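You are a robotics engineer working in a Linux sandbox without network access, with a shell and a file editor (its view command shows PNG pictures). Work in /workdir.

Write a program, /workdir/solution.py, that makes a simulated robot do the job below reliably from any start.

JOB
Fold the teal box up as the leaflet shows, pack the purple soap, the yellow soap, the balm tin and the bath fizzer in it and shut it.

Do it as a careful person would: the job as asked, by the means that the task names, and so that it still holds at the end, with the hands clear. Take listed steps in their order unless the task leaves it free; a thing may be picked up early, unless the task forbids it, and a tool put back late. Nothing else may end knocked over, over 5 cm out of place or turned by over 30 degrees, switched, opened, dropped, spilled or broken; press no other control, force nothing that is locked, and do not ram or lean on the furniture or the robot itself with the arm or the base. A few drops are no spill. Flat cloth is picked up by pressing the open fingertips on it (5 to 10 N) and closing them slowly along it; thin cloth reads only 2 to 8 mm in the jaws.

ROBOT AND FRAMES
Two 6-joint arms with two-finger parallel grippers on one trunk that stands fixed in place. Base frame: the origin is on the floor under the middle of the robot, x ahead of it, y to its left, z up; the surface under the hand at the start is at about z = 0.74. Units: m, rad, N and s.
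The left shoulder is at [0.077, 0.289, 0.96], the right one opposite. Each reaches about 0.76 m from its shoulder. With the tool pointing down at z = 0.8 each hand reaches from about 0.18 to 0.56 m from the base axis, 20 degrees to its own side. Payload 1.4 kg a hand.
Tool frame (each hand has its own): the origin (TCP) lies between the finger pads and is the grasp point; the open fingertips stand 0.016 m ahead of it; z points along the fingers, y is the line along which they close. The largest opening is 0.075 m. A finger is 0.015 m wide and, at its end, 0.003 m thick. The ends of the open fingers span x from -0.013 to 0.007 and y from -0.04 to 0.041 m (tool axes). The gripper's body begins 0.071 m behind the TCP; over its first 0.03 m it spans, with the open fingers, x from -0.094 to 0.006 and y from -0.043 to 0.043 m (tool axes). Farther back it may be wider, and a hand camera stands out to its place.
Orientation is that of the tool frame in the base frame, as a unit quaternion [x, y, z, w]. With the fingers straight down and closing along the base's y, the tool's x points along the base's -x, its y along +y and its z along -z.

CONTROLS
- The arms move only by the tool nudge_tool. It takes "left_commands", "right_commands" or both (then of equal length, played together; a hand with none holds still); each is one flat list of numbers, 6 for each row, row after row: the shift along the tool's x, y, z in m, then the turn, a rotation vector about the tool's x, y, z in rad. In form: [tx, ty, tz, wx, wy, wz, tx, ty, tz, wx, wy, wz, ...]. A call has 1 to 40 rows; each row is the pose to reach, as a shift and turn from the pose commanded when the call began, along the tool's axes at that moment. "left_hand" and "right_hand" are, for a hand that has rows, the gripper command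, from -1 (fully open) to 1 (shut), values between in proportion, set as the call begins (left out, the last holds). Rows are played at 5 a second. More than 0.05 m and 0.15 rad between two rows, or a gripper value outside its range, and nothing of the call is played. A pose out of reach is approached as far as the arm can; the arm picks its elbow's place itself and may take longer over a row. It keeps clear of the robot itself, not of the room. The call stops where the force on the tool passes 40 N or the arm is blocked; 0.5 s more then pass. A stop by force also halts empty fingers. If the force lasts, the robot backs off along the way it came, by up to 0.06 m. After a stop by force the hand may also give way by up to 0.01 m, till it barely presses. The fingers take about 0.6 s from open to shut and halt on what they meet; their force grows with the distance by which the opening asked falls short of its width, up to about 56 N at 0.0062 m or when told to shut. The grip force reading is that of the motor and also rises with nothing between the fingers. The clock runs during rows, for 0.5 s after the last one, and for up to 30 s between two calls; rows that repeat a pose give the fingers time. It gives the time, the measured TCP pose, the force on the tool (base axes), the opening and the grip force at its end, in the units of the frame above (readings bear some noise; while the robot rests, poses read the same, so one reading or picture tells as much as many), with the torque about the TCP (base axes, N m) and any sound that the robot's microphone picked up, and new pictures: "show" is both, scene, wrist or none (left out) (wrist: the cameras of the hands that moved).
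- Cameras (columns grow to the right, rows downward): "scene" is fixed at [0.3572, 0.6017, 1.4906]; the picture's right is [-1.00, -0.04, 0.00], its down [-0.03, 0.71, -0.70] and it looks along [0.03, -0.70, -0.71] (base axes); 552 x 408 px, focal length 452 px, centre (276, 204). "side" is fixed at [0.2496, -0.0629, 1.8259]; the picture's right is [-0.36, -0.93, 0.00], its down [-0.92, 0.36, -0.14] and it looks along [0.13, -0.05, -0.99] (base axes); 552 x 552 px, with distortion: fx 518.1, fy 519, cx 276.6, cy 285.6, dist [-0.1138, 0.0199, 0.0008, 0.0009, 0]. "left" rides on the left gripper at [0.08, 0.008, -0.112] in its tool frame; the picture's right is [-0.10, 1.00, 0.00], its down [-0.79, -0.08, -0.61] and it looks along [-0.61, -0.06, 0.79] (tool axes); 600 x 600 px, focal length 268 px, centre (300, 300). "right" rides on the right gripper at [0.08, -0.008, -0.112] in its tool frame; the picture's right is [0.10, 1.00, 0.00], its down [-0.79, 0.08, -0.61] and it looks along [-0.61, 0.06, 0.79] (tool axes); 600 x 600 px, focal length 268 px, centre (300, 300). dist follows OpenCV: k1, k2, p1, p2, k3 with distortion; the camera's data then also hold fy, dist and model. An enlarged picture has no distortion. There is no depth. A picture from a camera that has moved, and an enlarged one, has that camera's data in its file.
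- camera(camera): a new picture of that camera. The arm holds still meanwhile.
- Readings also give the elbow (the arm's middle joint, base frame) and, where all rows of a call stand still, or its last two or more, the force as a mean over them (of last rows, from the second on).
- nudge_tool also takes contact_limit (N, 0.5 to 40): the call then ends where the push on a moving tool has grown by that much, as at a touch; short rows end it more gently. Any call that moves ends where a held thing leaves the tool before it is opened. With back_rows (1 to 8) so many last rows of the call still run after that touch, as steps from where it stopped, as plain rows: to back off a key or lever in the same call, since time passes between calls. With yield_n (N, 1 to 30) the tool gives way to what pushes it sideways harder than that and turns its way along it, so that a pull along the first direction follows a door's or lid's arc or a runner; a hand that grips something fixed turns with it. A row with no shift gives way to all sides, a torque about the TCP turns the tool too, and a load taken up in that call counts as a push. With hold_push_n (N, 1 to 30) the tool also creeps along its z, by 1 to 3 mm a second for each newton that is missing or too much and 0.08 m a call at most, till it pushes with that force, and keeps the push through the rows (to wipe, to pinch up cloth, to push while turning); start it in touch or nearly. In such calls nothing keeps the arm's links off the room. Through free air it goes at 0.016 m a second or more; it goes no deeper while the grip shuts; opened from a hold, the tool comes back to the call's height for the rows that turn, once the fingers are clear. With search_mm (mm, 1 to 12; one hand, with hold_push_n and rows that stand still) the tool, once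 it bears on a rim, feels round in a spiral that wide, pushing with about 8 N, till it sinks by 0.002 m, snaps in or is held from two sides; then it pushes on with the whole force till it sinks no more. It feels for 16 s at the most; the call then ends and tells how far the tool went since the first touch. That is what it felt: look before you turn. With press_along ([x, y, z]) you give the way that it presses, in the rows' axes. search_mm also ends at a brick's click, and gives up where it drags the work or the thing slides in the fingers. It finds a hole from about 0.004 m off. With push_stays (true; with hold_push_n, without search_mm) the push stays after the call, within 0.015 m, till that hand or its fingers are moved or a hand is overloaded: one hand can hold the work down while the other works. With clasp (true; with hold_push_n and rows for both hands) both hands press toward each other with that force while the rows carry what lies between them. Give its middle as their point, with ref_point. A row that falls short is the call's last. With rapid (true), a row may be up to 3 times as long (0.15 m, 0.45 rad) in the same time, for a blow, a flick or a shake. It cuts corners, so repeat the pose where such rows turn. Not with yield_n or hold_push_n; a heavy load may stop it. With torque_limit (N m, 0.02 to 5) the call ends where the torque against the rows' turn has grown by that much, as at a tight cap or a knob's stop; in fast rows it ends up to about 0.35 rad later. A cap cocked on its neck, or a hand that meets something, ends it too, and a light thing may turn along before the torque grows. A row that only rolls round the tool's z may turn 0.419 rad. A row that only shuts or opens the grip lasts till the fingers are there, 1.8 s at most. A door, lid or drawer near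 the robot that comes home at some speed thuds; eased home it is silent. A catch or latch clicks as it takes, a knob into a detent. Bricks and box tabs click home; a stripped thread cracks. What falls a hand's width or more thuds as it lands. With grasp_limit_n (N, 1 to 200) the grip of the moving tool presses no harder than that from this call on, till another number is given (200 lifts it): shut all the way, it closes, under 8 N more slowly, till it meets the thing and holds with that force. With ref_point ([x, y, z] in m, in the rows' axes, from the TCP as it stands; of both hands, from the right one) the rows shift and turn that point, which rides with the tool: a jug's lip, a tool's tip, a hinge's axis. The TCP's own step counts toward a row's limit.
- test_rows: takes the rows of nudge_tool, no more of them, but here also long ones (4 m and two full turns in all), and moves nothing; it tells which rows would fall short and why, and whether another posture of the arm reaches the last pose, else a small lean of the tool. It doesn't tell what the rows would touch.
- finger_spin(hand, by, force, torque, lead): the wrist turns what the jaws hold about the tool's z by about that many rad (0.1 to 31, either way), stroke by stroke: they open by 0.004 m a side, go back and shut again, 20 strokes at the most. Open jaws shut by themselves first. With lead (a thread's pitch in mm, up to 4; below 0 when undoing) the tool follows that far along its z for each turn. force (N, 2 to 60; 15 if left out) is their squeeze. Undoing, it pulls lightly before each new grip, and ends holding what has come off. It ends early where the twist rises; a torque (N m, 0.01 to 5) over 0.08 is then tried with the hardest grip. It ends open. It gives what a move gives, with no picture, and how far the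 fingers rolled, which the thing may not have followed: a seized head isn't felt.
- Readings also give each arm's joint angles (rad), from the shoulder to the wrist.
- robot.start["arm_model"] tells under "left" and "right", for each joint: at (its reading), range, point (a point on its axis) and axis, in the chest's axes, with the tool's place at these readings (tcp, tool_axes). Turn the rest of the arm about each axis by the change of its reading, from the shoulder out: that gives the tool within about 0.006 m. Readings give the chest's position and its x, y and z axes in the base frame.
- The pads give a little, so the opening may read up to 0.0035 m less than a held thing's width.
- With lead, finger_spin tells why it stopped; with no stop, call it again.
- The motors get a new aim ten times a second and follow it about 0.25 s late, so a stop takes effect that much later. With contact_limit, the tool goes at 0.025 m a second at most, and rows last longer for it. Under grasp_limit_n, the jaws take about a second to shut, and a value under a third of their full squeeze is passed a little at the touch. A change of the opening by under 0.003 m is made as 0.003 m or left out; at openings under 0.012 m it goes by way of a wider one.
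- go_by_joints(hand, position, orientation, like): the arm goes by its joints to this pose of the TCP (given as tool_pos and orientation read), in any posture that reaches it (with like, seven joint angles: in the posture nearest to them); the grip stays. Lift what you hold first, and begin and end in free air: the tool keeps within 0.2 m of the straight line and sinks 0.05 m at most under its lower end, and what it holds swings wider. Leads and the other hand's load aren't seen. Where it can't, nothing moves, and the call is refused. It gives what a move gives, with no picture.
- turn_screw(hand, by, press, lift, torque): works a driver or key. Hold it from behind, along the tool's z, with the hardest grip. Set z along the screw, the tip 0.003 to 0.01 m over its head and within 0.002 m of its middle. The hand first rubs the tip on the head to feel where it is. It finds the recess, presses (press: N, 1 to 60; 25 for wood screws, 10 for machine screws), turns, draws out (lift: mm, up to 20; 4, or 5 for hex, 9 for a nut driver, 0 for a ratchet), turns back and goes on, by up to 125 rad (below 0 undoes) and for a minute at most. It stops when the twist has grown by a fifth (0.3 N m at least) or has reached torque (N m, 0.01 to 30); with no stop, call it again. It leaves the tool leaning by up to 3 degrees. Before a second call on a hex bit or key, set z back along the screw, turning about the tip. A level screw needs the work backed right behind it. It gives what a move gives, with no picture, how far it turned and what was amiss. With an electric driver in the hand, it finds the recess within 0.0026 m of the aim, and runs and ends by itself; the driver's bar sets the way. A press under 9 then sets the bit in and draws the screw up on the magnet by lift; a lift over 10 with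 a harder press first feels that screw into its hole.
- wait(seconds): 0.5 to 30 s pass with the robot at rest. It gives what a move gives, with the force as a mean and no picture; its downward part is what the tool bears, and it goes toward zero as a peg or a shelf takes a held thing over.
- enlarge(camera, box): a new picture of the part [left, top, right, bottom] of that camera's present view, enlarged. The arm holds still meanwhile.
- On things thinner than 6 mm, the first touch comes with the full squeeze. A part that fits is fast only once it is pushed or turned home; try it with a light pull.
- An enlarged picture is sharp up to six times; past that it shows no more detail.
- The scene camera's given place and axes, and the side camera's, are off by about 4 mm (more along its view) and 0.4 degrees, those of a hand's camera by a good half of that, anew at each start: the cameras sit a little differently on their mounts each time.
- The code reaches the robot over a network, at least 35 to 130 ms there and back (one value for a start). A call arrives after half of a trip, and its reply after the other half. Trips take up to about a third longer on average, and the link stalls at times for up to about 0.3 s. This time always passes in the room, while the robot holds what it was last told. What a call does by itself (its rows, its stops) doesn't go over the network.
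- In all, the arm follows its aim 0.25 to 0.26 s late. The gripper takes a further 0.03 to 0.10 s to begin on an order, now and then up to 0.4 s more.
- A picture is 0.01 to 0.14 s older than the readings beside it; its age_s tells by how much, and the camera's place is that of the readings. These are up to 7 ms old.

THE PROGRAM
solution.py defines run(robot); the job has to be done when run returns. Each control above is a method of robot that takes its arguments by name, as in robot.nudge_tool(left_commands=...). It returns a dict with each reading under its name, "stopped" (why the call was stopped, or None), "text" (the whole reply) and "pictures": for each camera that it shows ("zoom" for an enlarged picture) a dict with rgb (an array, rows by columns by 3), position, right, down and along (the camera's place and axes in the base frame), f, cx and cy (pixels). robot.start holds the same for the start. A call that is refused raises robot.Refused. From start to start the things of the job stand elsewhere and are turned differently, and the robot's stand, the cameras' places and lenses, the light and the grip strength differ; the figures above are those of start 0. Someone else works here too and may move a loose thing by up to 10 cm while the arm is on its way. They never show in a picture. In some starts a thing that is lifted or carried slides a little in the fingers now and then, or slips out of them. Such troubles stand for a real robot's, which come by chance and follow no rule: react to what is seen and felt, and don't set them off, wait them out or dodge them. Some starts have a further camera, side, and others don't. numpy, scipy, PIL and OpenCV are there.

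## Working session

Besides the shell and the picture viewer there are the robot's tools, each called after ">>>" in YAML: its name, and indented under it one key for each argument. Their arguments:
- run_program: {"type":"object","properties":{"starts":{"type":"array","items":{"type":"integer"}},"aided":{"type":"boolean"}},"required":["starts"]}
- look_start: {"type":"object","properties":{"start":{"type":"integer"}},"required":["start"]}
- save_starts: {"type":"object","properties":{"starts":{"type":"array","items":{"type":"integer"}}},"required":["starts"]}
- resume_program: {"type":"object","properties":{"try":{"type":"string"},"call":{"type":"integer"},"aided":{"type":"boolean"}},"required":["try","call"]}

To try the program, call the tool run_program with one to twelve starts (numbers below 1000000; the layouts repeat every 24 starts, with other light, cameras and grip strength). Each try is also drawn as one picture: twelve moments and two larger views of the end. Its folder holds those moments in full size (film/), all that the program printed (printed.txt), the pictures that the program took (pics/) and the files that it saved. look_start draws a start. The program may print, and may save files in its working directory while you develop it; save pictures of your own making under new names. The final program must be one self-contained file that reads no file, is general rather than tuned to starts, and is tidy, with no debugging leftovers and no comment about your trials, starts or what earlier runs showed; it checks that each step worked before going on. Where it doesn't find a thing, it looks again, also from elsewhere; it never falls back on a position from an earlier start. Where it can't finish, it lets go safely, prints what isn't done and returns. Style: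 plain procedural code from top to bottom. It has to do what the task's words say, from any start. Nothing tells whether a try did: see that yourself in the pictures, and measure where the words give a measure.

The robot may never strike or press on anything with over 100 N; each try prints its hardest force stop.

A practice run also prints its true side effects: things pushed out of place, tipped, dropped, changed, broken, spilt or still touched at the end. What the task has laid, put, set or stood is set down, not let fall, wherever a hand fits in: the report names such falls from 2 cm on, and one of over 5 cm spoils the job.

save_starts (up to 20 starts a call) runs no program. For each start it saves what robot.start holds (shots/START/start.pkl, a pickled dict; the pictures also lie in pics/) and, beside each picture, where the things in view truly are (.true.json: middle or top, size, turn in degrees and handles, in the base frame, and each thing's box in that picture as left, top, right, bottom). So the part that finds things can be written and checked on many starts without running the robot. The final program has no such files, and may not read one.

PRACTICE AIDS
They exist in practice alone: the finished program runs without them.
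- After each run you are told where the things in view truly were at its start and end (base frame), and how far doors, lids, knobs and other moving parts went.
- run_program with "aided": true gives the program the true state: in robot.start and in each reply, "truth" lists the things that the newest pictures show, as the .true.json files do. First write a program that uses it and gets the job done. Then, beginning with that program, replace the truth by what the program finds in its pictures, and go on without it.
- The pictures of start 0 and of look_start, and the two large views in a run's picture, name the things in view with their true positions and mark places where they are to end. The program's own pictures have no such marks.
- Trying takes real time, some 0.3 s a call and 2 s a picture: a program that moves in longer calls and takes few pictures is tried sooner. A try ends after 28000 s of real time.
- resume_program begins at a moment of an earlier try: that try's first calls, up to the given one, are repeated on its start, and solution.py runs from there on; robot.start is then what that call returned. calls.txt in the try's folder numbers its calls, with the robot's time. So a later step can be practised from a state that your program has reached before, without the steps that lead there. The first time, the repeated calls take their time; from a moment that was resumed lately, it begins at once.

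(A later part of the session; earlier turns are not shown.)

View /tmp/s.png

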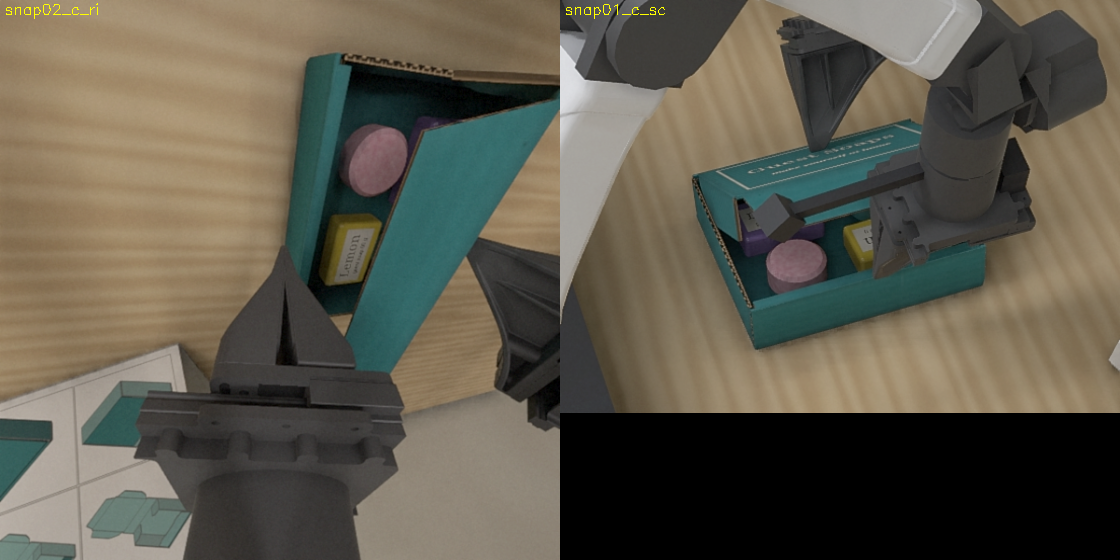

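```bash
cd /workdir; wc -l src/*.py dev/*; cat src/a_arm.py
```

```text
   254 src/a_arm.py
   322 src/b_see.py
    79 src/bb_things.py
   394 src/c_fold.py
   165 src/d_carry.py
   154 src/e_lid.py
     2 dev/b.sh
  1158 dev/cal.pkl
    20 dev/e1.py
    13 dev/e10.py
    18 dev/e2.py
    27 dev/e3.py
    14 dev/e4.py
    15 dev/e5.py
    20 dev/e6.py
    28 dev/e7.py
    13 dev/e8.py
    17 dev/e9.py
    38 dev/geo.py
    70 dev/harness.py
     3 dev/l.sh
   131 dev/lib0.py
    23 dev/lk.py
     3 dev/m.sh
     8 dev/main.py
     4 dev/s.sh
    12 dev/sheet.py
    23 dev/t1.py
    30 dev/t10.py
    12 dev/t2.py
    26 dev/t3.py
    29 dev/t4.py
    28 dev/t5.py
    16 dev/t6.py
    22 dev/t7.py
    14 dev/t8.py
    26 dev/t9.py
   108 dev/vis0.py
  3339 total
"""Fold the teal mailer box as its leaflet shows, pack the four things in it and shut it."""
from types import SimpleNamespace

import cv2
import numpy as np
from scipy.spatial.transform import Rotation

S = SimpleNamespace()  # what is known of the robot, the box and the things to pack
HANDS = ('left', 'right')
SIGN = {'left': 1, 'right': -1}
OTHER = {'left': 'right', 'right': 'left'}
TABLE = 0.74


class Failed(Exception):
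    """A step could not be done."""


# ---------------------------------------------------------------- poses

def pose(R, p):
    M = np.eye(4)
    M[:3, :3], M[:3, 3] = R, p
    return M


def turn(v):
    return Rotation.from_rotvec(v).as_matrix()


def rotvec(R):
    return Rotation.from_matrix(R).as_rotvec()


def Rx(deg):
    return turn([np.radians(deg), 0, 0])


def Ry(deg):
    return turn([0, np.radians(deg), 0])


def Rz(deg):
    return turn([0, 0, np.radians(deg)])


def apply(M, p):
    return np.asarray(p, float) @ M[:3, :3].T + M[:3, 3]


def between(A, B, t):
    R = A[:3, :3] @ turn(t * rotvec(A[:3, :3].T @ B[:3, :3]))
    return pose(R, A[:3, 3] + t * (B[:3, 3] - A[:3, 3]))


def shifted(M, d):
    return pose(M[:3, :3], M[:3, 3] + d)


def cos_sin(deg):
    return np.cos(np.radians(deg)), np.sin(np.radians(deg))


DOWN = np.diag([-1.0, 1.0, -1.0])
TIP = np.array([0.0, 0.0, 0.016])  # between the fingertips, in the tool frame


# ---------------------------------------------------------------- arms

UPPER, FORE, BEND, WRIST = 0.264, 0.25224, 0.24017, 0.074
FLANGE = np.array([0.044, 0.0, 0.1663])
JOINT_LOW = np.array([-2.57, -1.52, BEND + 0.15, -1.52, 0.05, -2.045])
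JOINT_HIGH = np.array([3.0, 2.04, 3.04, 1.52, 3.09, 2.045])
STIFFNESS = np.array([75.0, 75.0, 75.0, 11.0, 11.0, 10.0])  # N m / rad
DRAG = np.radians([0.33, 0.70, 0.62, 0.45, 0.38, 0.52])  # how far friction leaves a joint behind its aim
PLAY = np.radians([0.18, 0.05, 0.0, 0.08, 0.08, 0.09])  # how far a link stays behind its motor


def fk(h, q):
    s = SIGN[h]
    A = turn([0, 0, -s * q[0]])
    angles = np.array([q[1], q[1] + q[2] - BEND, q[1] + q[2] + q[3]])
    links = np.array([UPPER, FORE, WRIST])
    R = A @ turn([0, angles[2], 0]) @ turn([-s * (q[4] - np.pi / 2), 0, 0]) @ turn([0, 0, -s * q[5]])
    return pose(R, A @ [0.02 + links @ np.sin(angles), 0, links @ np.cos(angles)] + [0.06, 0.3 * s, 0.96] + R @ FLANGE)


def ik(h, M):
    s = SIGN[h]
    p = apply(M, -FLANGE) - [0.06, 0.3 * s, 0.96]
    yaw = np.arctan2(p[1], p[0])
    R = turn([0, 0, -yaw]) @ M[:3, :3]
    pitch = np.arctan2(R[0, 2], R[2, 2]) % (2 * np.pi)
    lean = np.arcsin(np.clip(R[1, 2], -1, 1))
    u, w = np.hypot(p[0], p[1]) - 0.02 - WRIST * np.sin(pitch), p[2] - WRIST * np.cos(pitch)
    elbow = np.arccos(np.clip((u * u + w * w - UPPER ** 2 - FORE ** 2) / (2 * UPPER * FORE), -1, 1))
    shoulder = np.arctan2(u, w) - np.arctan2(FORE * np.sin(elbow), UPPER + FORE * np.cos(elbow))
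    x = (turn([0, pitch, 0]) @ turn([-lean, 0, 0])).T @ R[:, 0]
    return np.array([-s * yaw, shoulder, elbow + BEND, pitch - shoulder - elbow - BEND,
                     np.pi / 2 + s * lean, -s * np.arctan2(x[1], x[0])])


def reach_margin(h, M):
    """Degrees left to the nearest joint limit or to the stretched arm."""
    q = ik(h, M)
    return np.degrees(min((q - JOINT_LOW).min(), (JOINT_HIGH - q).min()))


def jacobian(h, q, point):
    here = apply(fk(h, q), point)
    return np.array([(apply(fk(h, q + d), point) - here) / 1e-5 for d in 1e-5 * np.eye(6)]).T


def reading(h):
    return pose(Rotation.from_quat(S.reply[h + '_orientation']).as_matrix(), S.reply[h + '_tool_pos'])


def link_joints(h):
    return ik(h, reading(h)) - PLAY * S.way[h]


def true_pose(h, q, calibration):
    return shifted(fk(h, q + calibration[:6]), calibration[6:9])


def where(h):
    return true_pose(h, link_joints(h), S.calibration[h])


def joints_for(h, M):
    return ik(h, shifted(M, -S.calibration[h][6:9])) - S.calibration[h][:6]


def aimed(h):
    return true_pose(h, S.aim[h], S.calibration[h])


def pressing(h, M, force, point=TIP):
    """The pose to aim at so that the soft arm, held up at M, presses with this force."""
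    q = ik(h, M)
    return fk(h, q + jacobian(h, q, point).T @ np.asarray(force, float) / STIFFNESS)


def felt(h, point=TIP):
    """The force that the hand exerts, from how far the joints are from their aim."""
    q = link_joints(h)
    weight = 1 / np.array([0.5, 1, 1, 0.12, 0.12, 0.1])
    torque = STIFFNESS * (S.aim[h] - q)
    return np.linalg.lstsq(jacobian(h, q, point).T * weight[:, None], torque * weight, rcond=None)[0]


def take_stock(h):
    """Take the arm's commanded pose to be the measured one."""
    S.command[h] = reading(h)
    S.aim[h] = ik(h, S.command[h])
    S.way[h] = np.zeros(6)


def begin(robot):
    S.robot, S.reply, S.sounds, S.things = robot, robot.start, [], {}
    S.command, S.aim, S.way, S.adrift = {}, {}, {}, set()
    S.calibration = {h: np.zeros(15) for h in HANDS}
    for h in HANDS:
        take_stock(h)


def note(reply):
    S.reply = reply
    S.sounds += [line for line in reply['text'].lower().split('\n') if 'click' in line]


def row_count(A, B, step):
    d = np.linalg.inv(A) @ B
    return max(1, int(np.ceil(max(np.linalg.norm(d[:3, 3]), 0.33 * np.linalg.norm(rotvec(d[:3, :3]))) / step - 1e-6)))


def play_rows(rows, gap, options):
    """Play rows of joint angles, leading each joint by its friction."""
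    commands = [{h: S.command[h] for h in rows}]
    for row in zip(*rows.values()):
        last, goal = commands[-1], {}
        for h, q in zip(rows, row):
            S.way[h] = np.clip(S.way[h] + np.clip(3 * (q - S.aim[h]) / DRAG, -1, 1), -1, 1)
            S.aim[h] = q
            goal[h] = fk(h, np.clip(q + S.way[h] * (DRAG + PLAY), JOINT_LOW, JOINT_HIGH))
        count = max(row_count(last[h], goal[h], 0.047) for h in rows)
        commands += [{h: between(last[h], goal[h], (i + 1) / count) for h in rows} for i in range(count)]
    for first in range(1, len(commands), 40):
        call = {h + '_hand': float(np.clip(1 - 2 * gap[h] / 0.075, -1, 1)) for h in gap}
        for h in rows:
            steps = [np.linalg.inv(S.command[h]) @ row[h] for row in commands[first:first + 40]]
            call[h + '_commands'] = [float(x) for M in steps for x in (*M[:3, 3], *rotvec(M[:3, :3]))]
            S.command[h] = S.command[h] @ steps[-1]
        note(S.robot.nudge_tool(**call, **options))
        if S.reply['stopped'] or 'out of reach' in S.reply['text']:
            for h in rows:
                take_stock(h)
                S.adrift.add(h)
            raise Failed('a move was cut short')


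def move(paths, gap=None, step=0.033, by_joints=False, linger=0, **options):
    """Take the hands through their poses together, at `step` metres a row; `gap` sets the jaws."""
    gap = gap or {}
    paths = {h: p if isinstance(p, list) else [p] for h, p in paths.items()}
    paths.update({h: [aimed(h)] for h in gap if h not in paths})
    rows = {h: [] for h in paths}
    last = {h: aimed(h) for h in paths}
    for i in range(max(len(p) for p in paths.values())):
        goal = {h: p[min(i, len(p) - 1)] for h, p in paths.items()}
        count = max(row_count(last[h], goal[h], step) for h in paths)
        for h in paths:
            a, b = joints_for(h, last[h]), joints_for(h, goal[h])
            for t in np.arange(1, count + 1) / count:
                rows[h].append(a + t * (b - a) if by_joints else joints_for(h, between(last[h], goal[h], t)))
        last = goal
    play_rows({h: r + r[-1:] * linger for h, r in rows.items()}, gap, options)


def settle(goals, within=0.0015):
    """Bring hands that are in free air right to their poses."""
    for _ in range(2):
        off = [h for h, M in goals.items() if np.linalg.norm(apply(where(h), TIP) - apply(M, TIP)) > within]
        if not off:
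            return
        rows = {}
        for h in off:
            error = joints_for(h, goals[h]) - link_joints(h)
            rows[h] = [S.aim[h] + np.where(error * S.way[h] > 0, error, 0.5 * error)] * 2
        play_rows(rows, {}, {})


def push_along(h, path, most, step=0.012):
    """Take a hand through its poses one by one, each time leading it by the resistance that it feels."""
    for M in path:
        force = felt(h)
        move({h: pressing(h, M, force * min(1, most / (np.linalg.norm(force) + 1e-6)))}, step=step)


def regain(h):
    """After a move was cut short, give the hand a commanded pose that is known again."""
    M = fk(h, S.aim[h])
    note(S.robot.go_by_joints(hand=h, position=M[:3, 3].tolist(),
                              orientation=Rotation.from_matrix(M[:3, :3]).as_quat().tolist()))
    S.command[h], S.way[h] = M, np.zeros(6)
    S.adrift.discard(h)


def pause(seconds):
    note(S.robot.wait(seconds=seconds))


def jaws(h):
    return S.reply[h + '_grip_width']
```

```bash
cd /workdir; cat src/b_see.py
```

```text
# ---------------------------------------------------------------- the box as a model
# Box frame: origin in the middle of the base, on the card's middle plane; x toward the lid, y to the left.

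HALF = 0.00135  # half the card's thickness


def mirrored(points):
    return points + [(x, -y) for x, y in points[::-1]]


def panel(parent, point, axis, corners):
    """A panel of the flat blank (given in mm) with points along the edges of both its faces."""
    p = np.array(corners) / 1000
    if np.sum(p[:, 0] * np.roll(p[:, 1], -1) - p[:, 1] * np.roll(p[:, 0], -1)) < 0:
        p = p[::-1]
    rim, along = [], []
    for a, b in zip(p, np.roll(p, -1, 0)):
        length = np.linalg.norm(b - a)
        count = max(1, round(length / 0.005))
        for z in (HALF, -HALF):
            rim += [[*(a + (b - a) * (i + 0.5) / count), z] for i in range(count)]
            along += [[*((b - a) / length), 0]] * count
    grid = np.mgrid[-0.17:0.3:0.014, -0.133:0.135:0.014].reshape(2, -1).T
    face = [[*g, 0] for g in grid if cv2.pointPolygonTest(np.float32(p * 1000), tuple(g * 1000), False) > 0]
    return SimpleNamespace(parent=parent, point=np.array([*point, 0]) / 1000, axis=np.array([*axis, 0.0]),
                           corners=p, rim=np.array(rim), along=np.array(along), face=np.array(face).reshape(-1, 3))


def blank():
    panels = {
        'base': panel(None, (0, 0), (1, 0), mirrored([(-76.5, 91.5), (76.5, 91.5)])),
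        'front': panel('base', (-76.5, 0), (0, 1), mirrored([(-119.5, 92.5), (-76.5, 92.5)])),
        'top': panel('front', (-119.5, 0), (0, 1), mirrored([(-126.5, 92.5), (-119.5, 92.5)])),
        'inner': panel('top', (-126.5, 0), (0, 1), mirrored(
            [(-167.5, 33), (-170.3, 33), (-170.3, 67), (-167.5, 67), (-167.5, 85.5), (-126.5, 88.5)])),
        'back': panel('base', (76.5, 0), (0, -1), mirrored([(76.5, 91.5), (120.5, 91.5)])),
        'lid': panel('back', (120.5, 0), (0, -1), mirrored([(120.5, 88), (263.5, 88)])),
        'tuck': panel('lid', (263.5, 0), (0, -1), mirrored([(263.5, 82), (298.6, 70.5)]))}
    wall = [(-74.4, 91.5), (74.4, 91.5), (74.4, 134.4), (-74.4, 134.4)]
    ear = [(73.3, 95), (124, 95), (124, 123), (105, 132.8), (73.3, 132.8)]
    wing = [(126.5, 88), (127.5, 94), (132, 101), (142.5, 109), (164, 122), (243.6, 122), (257, 88)]
    for h, s in SIGN.items():
        panels[h + ' side'] = panel('base', (0, 91.5 * s), (s, 0), [(x, s * y) for x, y in wall])
        panels[h + ' front ear'] = panel(h + ' side', (-73.3, 0), (0, 1), [(-x, s * y) for x, y in ear])
        panels[h + ' back ear'] = panel(h + ' side', (73.3, 0), (0, -1), [(x, s * y) for x, y in ear])
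        panels[h + ' wing'] = panel('lid', (0, 88 * s), (s, 0), [(x, s * y) for x, y in wing])
    return panels


PANELS = blank()


def box_frame(place=None):
    x, y, yaw = S.place if place is None else place
    return pose(turn([0, 0, yaw]), [x, y, TABLE + HALF])


def panel_poses(place, folds):
    poses = {'base': box_frame(place)}
    for name, p in PANELS.items():
        if p.parent:
            R = turn(p.axis * np.radians(folds.get(name, 0)))
            poses[name] = poses[p.parent] @ pose(R, p.point - R @ p.point)
    return poses


# ---------------------------------------------------------------- pictures

GRIPPER = np.s_[380:, 105:525]  # the part of a hand camera's picture that shows the gripper's body


def make_view(h, picture):
    """A hand camera's picture, colour-balanced on the card and sorted into card, background and the rest."""
    rgb = cv2.GaussianBlur(picture['rgb'].astype(np.float32), (0, 0), 0.7)
    total = rgb.sum(2) + 12
    card = ((rgb[..., 1] - rgb[..., 0]) / total > 0.12) & ((rgb[..., 2] - rgb[..., 0]) / total > 0.08)
    if h not in S.balance and card.sum() > 3000:
        S.balance[h] = np.float32([40, 80, 74] / np.median(rgb[card], 0))
    rgb *= S.balance.get(h, 1)
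    red, green, blue = cv2.split(rgb)
    total = red + green + blue + 12
    teal = np.minimum(green - red, 1.3 * (blue - red)) / total
    clear = (teal < 0.03) & ((((red - blue) / total > 0.125) & (total > 100)) | (total > 260))
    clear[GRIPPER] = False
    given = pose(np.c_[picture['right'], picture['down'], picture['along']], picture['position'])
    return SimpleNamespace(hand=h, rgb=rgb, red=red, teal=teal, clear=np.float32(clear),
                           vote=np.float32(teal > 0.1) - clear, f=picture['f'],
                           centre=np.array([picture['cx'], picture['cy']]), q=link_joints(h),
                           mount=np.linalg.inv(reading(h)) @ given, error=np.zeros(6))


def take_views(hands=HANDS):
    return [make_view(h, S.robot.camera(camera=h)['pictures'][h]) for h in hands]


def camera_pose(view, calibration=None):
    c = S.calibration[view.hand] if calibration is None else calibration
    return nudged(true_pose(view.hand, view.q, c) @ pose(turn(c[12:]), c[9:12]) @ view.mount, view.error)


def nudged(C, e):
    return pose(turn(e[3:]) @ C[:3, :3], C[:3, 3] + e[:3])


def project(view, C, points):
    d = (points - C[:3, 3]) @ C[:3, :3]
    return d[..., :2] / np.maximum(d[..., 2:], 0.001) * view.f + view.centre


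def lookup(image, uv):
    u, v = np.float32(uv[..., 0] - 0.5), np.float32(uv[..., 1] - 0.5)
    return cv2.remap(image, u, v, cv2.INTER_LINEAR, borderMode=cv2.BORDER_CONSTANT)


def in_front(corners, near=0.02):
    """The part of a polygon, in camera axes, that lies in front of the camera."""
    if corners[:, 2].min() >= near:
        return corners
    kept = []
    for a, b in zip(corners, np.roll(corners, -1, 0)):
        if a[2] >= near:
            kept.append(a)
        if (a[2] >= near) != (b[2] >= near):
            kept.append(a + (b - a) * (near - a[2]) / (b[2] - a[2]))
    return np.array(kept)


def silhouette(view, C, poses):
    mask = np.zeros(view.red.shape, np.uint8)
    inverse = np.linalg.inv(C)
    for name, M in poses.items():
        A = inverse @ M
        for z in (HALF, -HALF):
            d = in_front(PANELS[name].corners @ A[:3, :2].T + z * A[:3, 2] + A[:3, 3])
            if len(d) > 2:
                uv = d[:, :2] / d[:, 2:] * view.f + view.centre - 0.5
                cv2.fillPoly(mask, [np.int32(np.round(uv * 16))], 1, shift=4)
    return mask


def find_edges(view, C, poses, reach):
    """For points on the model's outline: their panel, their place on it, the edge seen near by, its normal."""
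    names = list(poses)
    which = np.concatenate([[i] * len(PANELS[n].rim) for i, n in enumerate(names)])
    local = np.concatenate([PANELS[n].rim for n in names])
    points = np.concatenate([apply(poses[n], PANELS[n].rim) for n in names])
    twins = np.concatenate([apply(poses[n], PANELS[n].rim * [1, 1, -1]) for n in names])
    along = np.concatenate([PANELS[n].along @ poses[n][:3, :3].T for n in names])
    uv = project(view, C, points)
    t = project(view, C, points + 0.001 * along) - uv
    normal = np.c_[t[:, 1], -t[:, 0]] / (np.linalg.norm(t, axis=1, keepdims=True) + 1e-12)
    mask = silhouette(view, C, poses)
    size = np.array(mask.shape[::-1])

    def covered(distance):
        q = np.clip(uv + distance * normal, 0, size - 1).astype(int)
        return mask[q[:, 1], q[:, 0]] > 0

    normal[covered(2) & ~covered(-2)] *= -1
    keep = covered(-2) & ~covered(2) & ~covered(5) & ~covered(8) & (uv > 4).all(1) & (uv < size - 4).all(1)
    keep &= ((points - C[:3, 3]) @ C[:3, 2] > 0.03) & (((project(view, C, twins) - uv) * normal).sum(1) <= 0)
    which, local, uv, normal = which[keep], local[keep], uv[keep], normal[keep]
    if not keep.any():
        return which, local, uv, normal
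    s = np.arange(-reach - 9, reach + 5)
    line = uv[:, None] + s[None, :, None] * normal[:, None]
    teal, clear, red = (lookup(image, line) for image in (view.teal, view.clear, view.red))
    k = np.arange(9, len(s) - 4)
    good = (np.max([teal[:, k - d] for d in (2, 3, 5, 7, 9)], 0) > 0.1) & (clear[:, k - 3] < 0.5)
    good &= (clear[:, k + 3] > 0.5) & (clear[:, k + 4] > 0.5)
    rise = np.pad(red[:, 2:] - red[:, :-2], ((0, 0), (1, 1)))
    score = good * rise[:, k] * np.exp(-0.5 * (s[k] / (reach + 1)) ** 2)
    row, best = np.arange(len(uv)), k[score.argmax(1)]
    a, b, c = rise[row, best - 1], rise[row, best], rise[row, best + 1]
    offset = s[best] + np.clip(0.5 * (a - c) / np.minimum(a - 2 * b + c, -1e-3), -1, 1)
    found = score.max(1) > 5
    return which[found], local[found], (uv + offset[:, None] * normal)[found], normal[found]


def pose_stack(state, hinges):
    folds = {**S.folds, **dict(zip(hinges, np.degrees(state[3:])))}
    return panel_poses(state[:3], folds)


def fit(views, hinges=(), spread=(0.01, 0.01, 0.06), calibrate=None, reaches=(20, 14, 9, 6, 4, 3)):
    """Fit the box's place, the given hinges and, if a prior is given, the arms' calibration to the outline."""
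    n = 3 + len(hinges)
    x = np.concatenate([S.place, np.radians([S.folds[k] for k in hinges]), *S.calibration.values(),
                        np.zeros(6 * len(views))])
    sigma = np.concatenate([spread, np.full(len(hinges), 0.15), *[calibrate or [1e-7] * 15] * 2,
                            ([0.0012] * 3 + [0.004] * 3) * len(views)])
    start = x.copy()
    for view in views:
        view.error = np.zeros(6)
    for reach in reaches:
        poses = pose_stack(x[:n], hinges)
        edges = [find_edges(view, camera_pose(view), poses, reach) for view in views]
        for _ in range(2):
            stacks = [np.array(list(pose_stack(x[:n] + d, hinges).values())) for d in [0, *1e-5 * np.eye(n)]]
            H, g = np.diag(sigma ** -2.0), (x - start) / sigma ** 2
            for i, (view, (which, local, uv, normal)) in enumerate(zip(views, edges)):
                C = camera_pose(view)
                points = [np.einsum('nij,nj->ni', A[which, :3, :3], local) + A[which, :3, 3] for A in stacks]
                cameras = [nudged(C, d) for d in 1e-5 * np.eye(6)]
                columns = [*range(n), *range(n + 30 + 6 * i, n + 36 + 6 * i)]
                if calibrate:
                    cameras += [camera_pose(view, S.calibration[view.hand] + d) for d in 1e-5 * np.eye(15)]
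                    columns += list(n + 15 * HANDS.index(view.hand) + np.arange(15))
                seen = [project(view, C, p) for p in points] + [project(view, D, points[0]) for D in cameras]
                misses = ((np.array(seen) - uv) * normal).sum(2)
                J, scale = (misses[1:] - misses[0]).T / 1e-5, max(0.7, reach / 4)
                weight = 1 / (scale ** 2 + misses[0] ** 2)
                H[np.ix_(columns, columns)] += J.T @ (J * weight[:, None])
                g[columns] += J.T @ (weight * misses[0])
                view.matches = int(np.sum(np.abs(misses[0]) < 1))
            x = x - np.linalg.solve(H, g)
            S.calibration = {h: x[n + 15 * i:n + 15 * i + 15] for i, h in enumerate(HANDS)}
            for i, view in enumerate(views):
                view.error = x[n + 30 + 6 * i:n + 36 + 6 * i]
    S.place = x[:3]
    S.folds.update(zip(hinges, np.degrees(x[3:n])))


def agreement(views):
    """The share of the model's silhouette, as far as it isn't hidden, in which card is seen."""
    poses = panel_poses(S.place, S.folds)
    votes = np.concatenate([cv2.medianBlur(np.uint8(v.vote + 1), 15)[silhouette(v, camera_pose(v), poses) > 0] - 1.0
                            for v in views])
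    return np.sum(votes > 0) / (np.sum(votes != 0) + 1)


def search_place(views, reach, swing):
    """Coarse search for the box's place round the one last known."""
    poses = panel_poses((0, 0, 0), S.folds)
    points = np.concatenate([apply(poses[n], PANELS[n].face) for n in PANELS])
    for step in (0.02, 0.006):
        shifts = np.mgrid[-reach:reach + 1e-6:step, -reach:reach + 1e-6:step].reshape(2, -1).T + S.place[:2]
        best = []
        for yaw in S.place[2] + np.arange(-swing, swing + 1e-6, 5 * step):
            trial = points @ turn([0, 0, yaw]).T + np.c_[shifts, np.zeros(len(shifts))][:, None]
            score = sum(lookup(v.vote, project(v, camera_pose(v), trial)).sum(1) for v in views)
            best.append((score.max(), *shifts[score.argmax()], yaw))
        S.place = np.array(max(best)[1:])
        reach, swing = 0.024, 0.12


def search_folds(views, hinges):
    """Coarse search for the angles of these hinges, leaning to the expected ones."""
    expected = dict(S.folds)
    cameras = [camera_pose(v) for v in views]

    def score(name, angle):
        poses = panel_poses(S.place, {**S.folds, name: angle})
        seen = sum(np.sum(v.vote[silhouette(v, C, poses) > 0]) for v, C in zip(views, cameras))
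        return seen - 1.5 * abs(angle - expected[name])

    for name in list(hinges) * min(2, len(hinges)):
        S.folds[name] = max([expected[name], *range(0, 121, 6)], key=lambda angle: score(name, angle))


def mask_things(view):
    """Take the things to pack and the inside of the tray out of a view, so that they aren't mistaken for the table."""
    shapes = [(THINGS[name].seen * [1.3, 1.4, 1]) @ turn([0, 0, yaw]).T + [x, y, TABLE]
              for name, (x, y, yaw) in S.things.items()]
    if S.folds['inner'] > 45:
        shapes.append(apply(box_frame(), outline(0.14, 0.17, 0.005, (0.022,))))
    inverse = np.linalg.inv(camera_pose(view))
    for points in shapes:
        d = in_front(apply(inverse, np.r_[points, points - [0, 0, 0.02]]))
        if len(d) > 2:
            hull = cv2.convexHull(np.int32(d[:, :2] / d[:, 2:] * view.f + view.centre))
            for image in (view.vote, view.clear):
                cv2.fillConvexPoly(image, hull, 0)


def locate(views, hinges=()):
    """Update the box's place and these hinges from the views; False if the model doesn't match them."""
    place, folds = S.place, dict(S.folds)
    for view in views:
        mask_things(view)
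    for reach, swing in ((0, 0), (0.06, 0.3), (0.16, 0.8)):
        S.place, S.folds = place, dict(folds)
        if reach:
            search_place(views, reach, swing)
        fit(views, reaches=(20, 14, 9))
        search_folds(views, hinges)
        fit(views, hinges, reaches=(14, 9, 6, 4, 3))
        if agreement(views) > 0.96 and sum(v.matches for v in views) > 60:
            return True
    S.place, S.folds = place, folds
    return False


def mount_error(views):
    """How far the camera is from its given place on the hand, judged by where it shows the open fingertips."""
    view = views[0]
    finger = np.mean([v.vote != 0 for v in views], 0) < 0.4
    tips = []
    for u, v in project(view, view.mount, np.array([[0.006, 0.039, 0.016], [0.006, -0.039, 0.016]])).astype(int):
        rows, columns = np.nonzero(finger[v - 12:v + 25, u - 15:u + 15])
        if len(rows) < 60:
            return np.zeros(3)
        tips.append([u - 14.5 + np.average(columns, weights=np.clip(rows[30] + 1 - rows, 0, None)),
                     v - 11.5 + rows[:30].mean()])
    rays = np.c_[(tips - view.centre) / view.f, [1, 1]] @ view.mount[:3, :3].T
    rays /= rays[:, 2:]
    seen = view.mount[:3, 3] + rays.mean(0) * 0.078 / (rays[0, 1] - rays[1, 1])
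    return np.clip([0.0046, -0.0002, 0.0113] - seen, -0.007, 0.007)


def calibrate(views):
    """Find the flat blank and, with it as the target, each arm's joint, base and camera errors."""
    S.place, S.folds = np.array([0.4, 0.0, 0.0]), {name: 0.0 for name in PANELS}
    S.calibration = {h: np.zeros(15) for h in HANDS}
    for h in HANDS:
        S.calibration[h][9:12] = mount_error([v for v in views if v.hand == h])
    search_place(views[:4], 0.2, 1.2)
    prior = [0.03] * 6 + [0.006] * 3 + [0.001] * 3 + [0.004] * 3
    fit(views, spread=(0.03, 0.03, 0.2), calibrate=prior, reaches=(45, 35, 25, 18, 12, 8, 5, 4, 3))
    return all(agreement([v]) > 0.9 for v in views) and np.median([v.matches for v in views]) > 60
```

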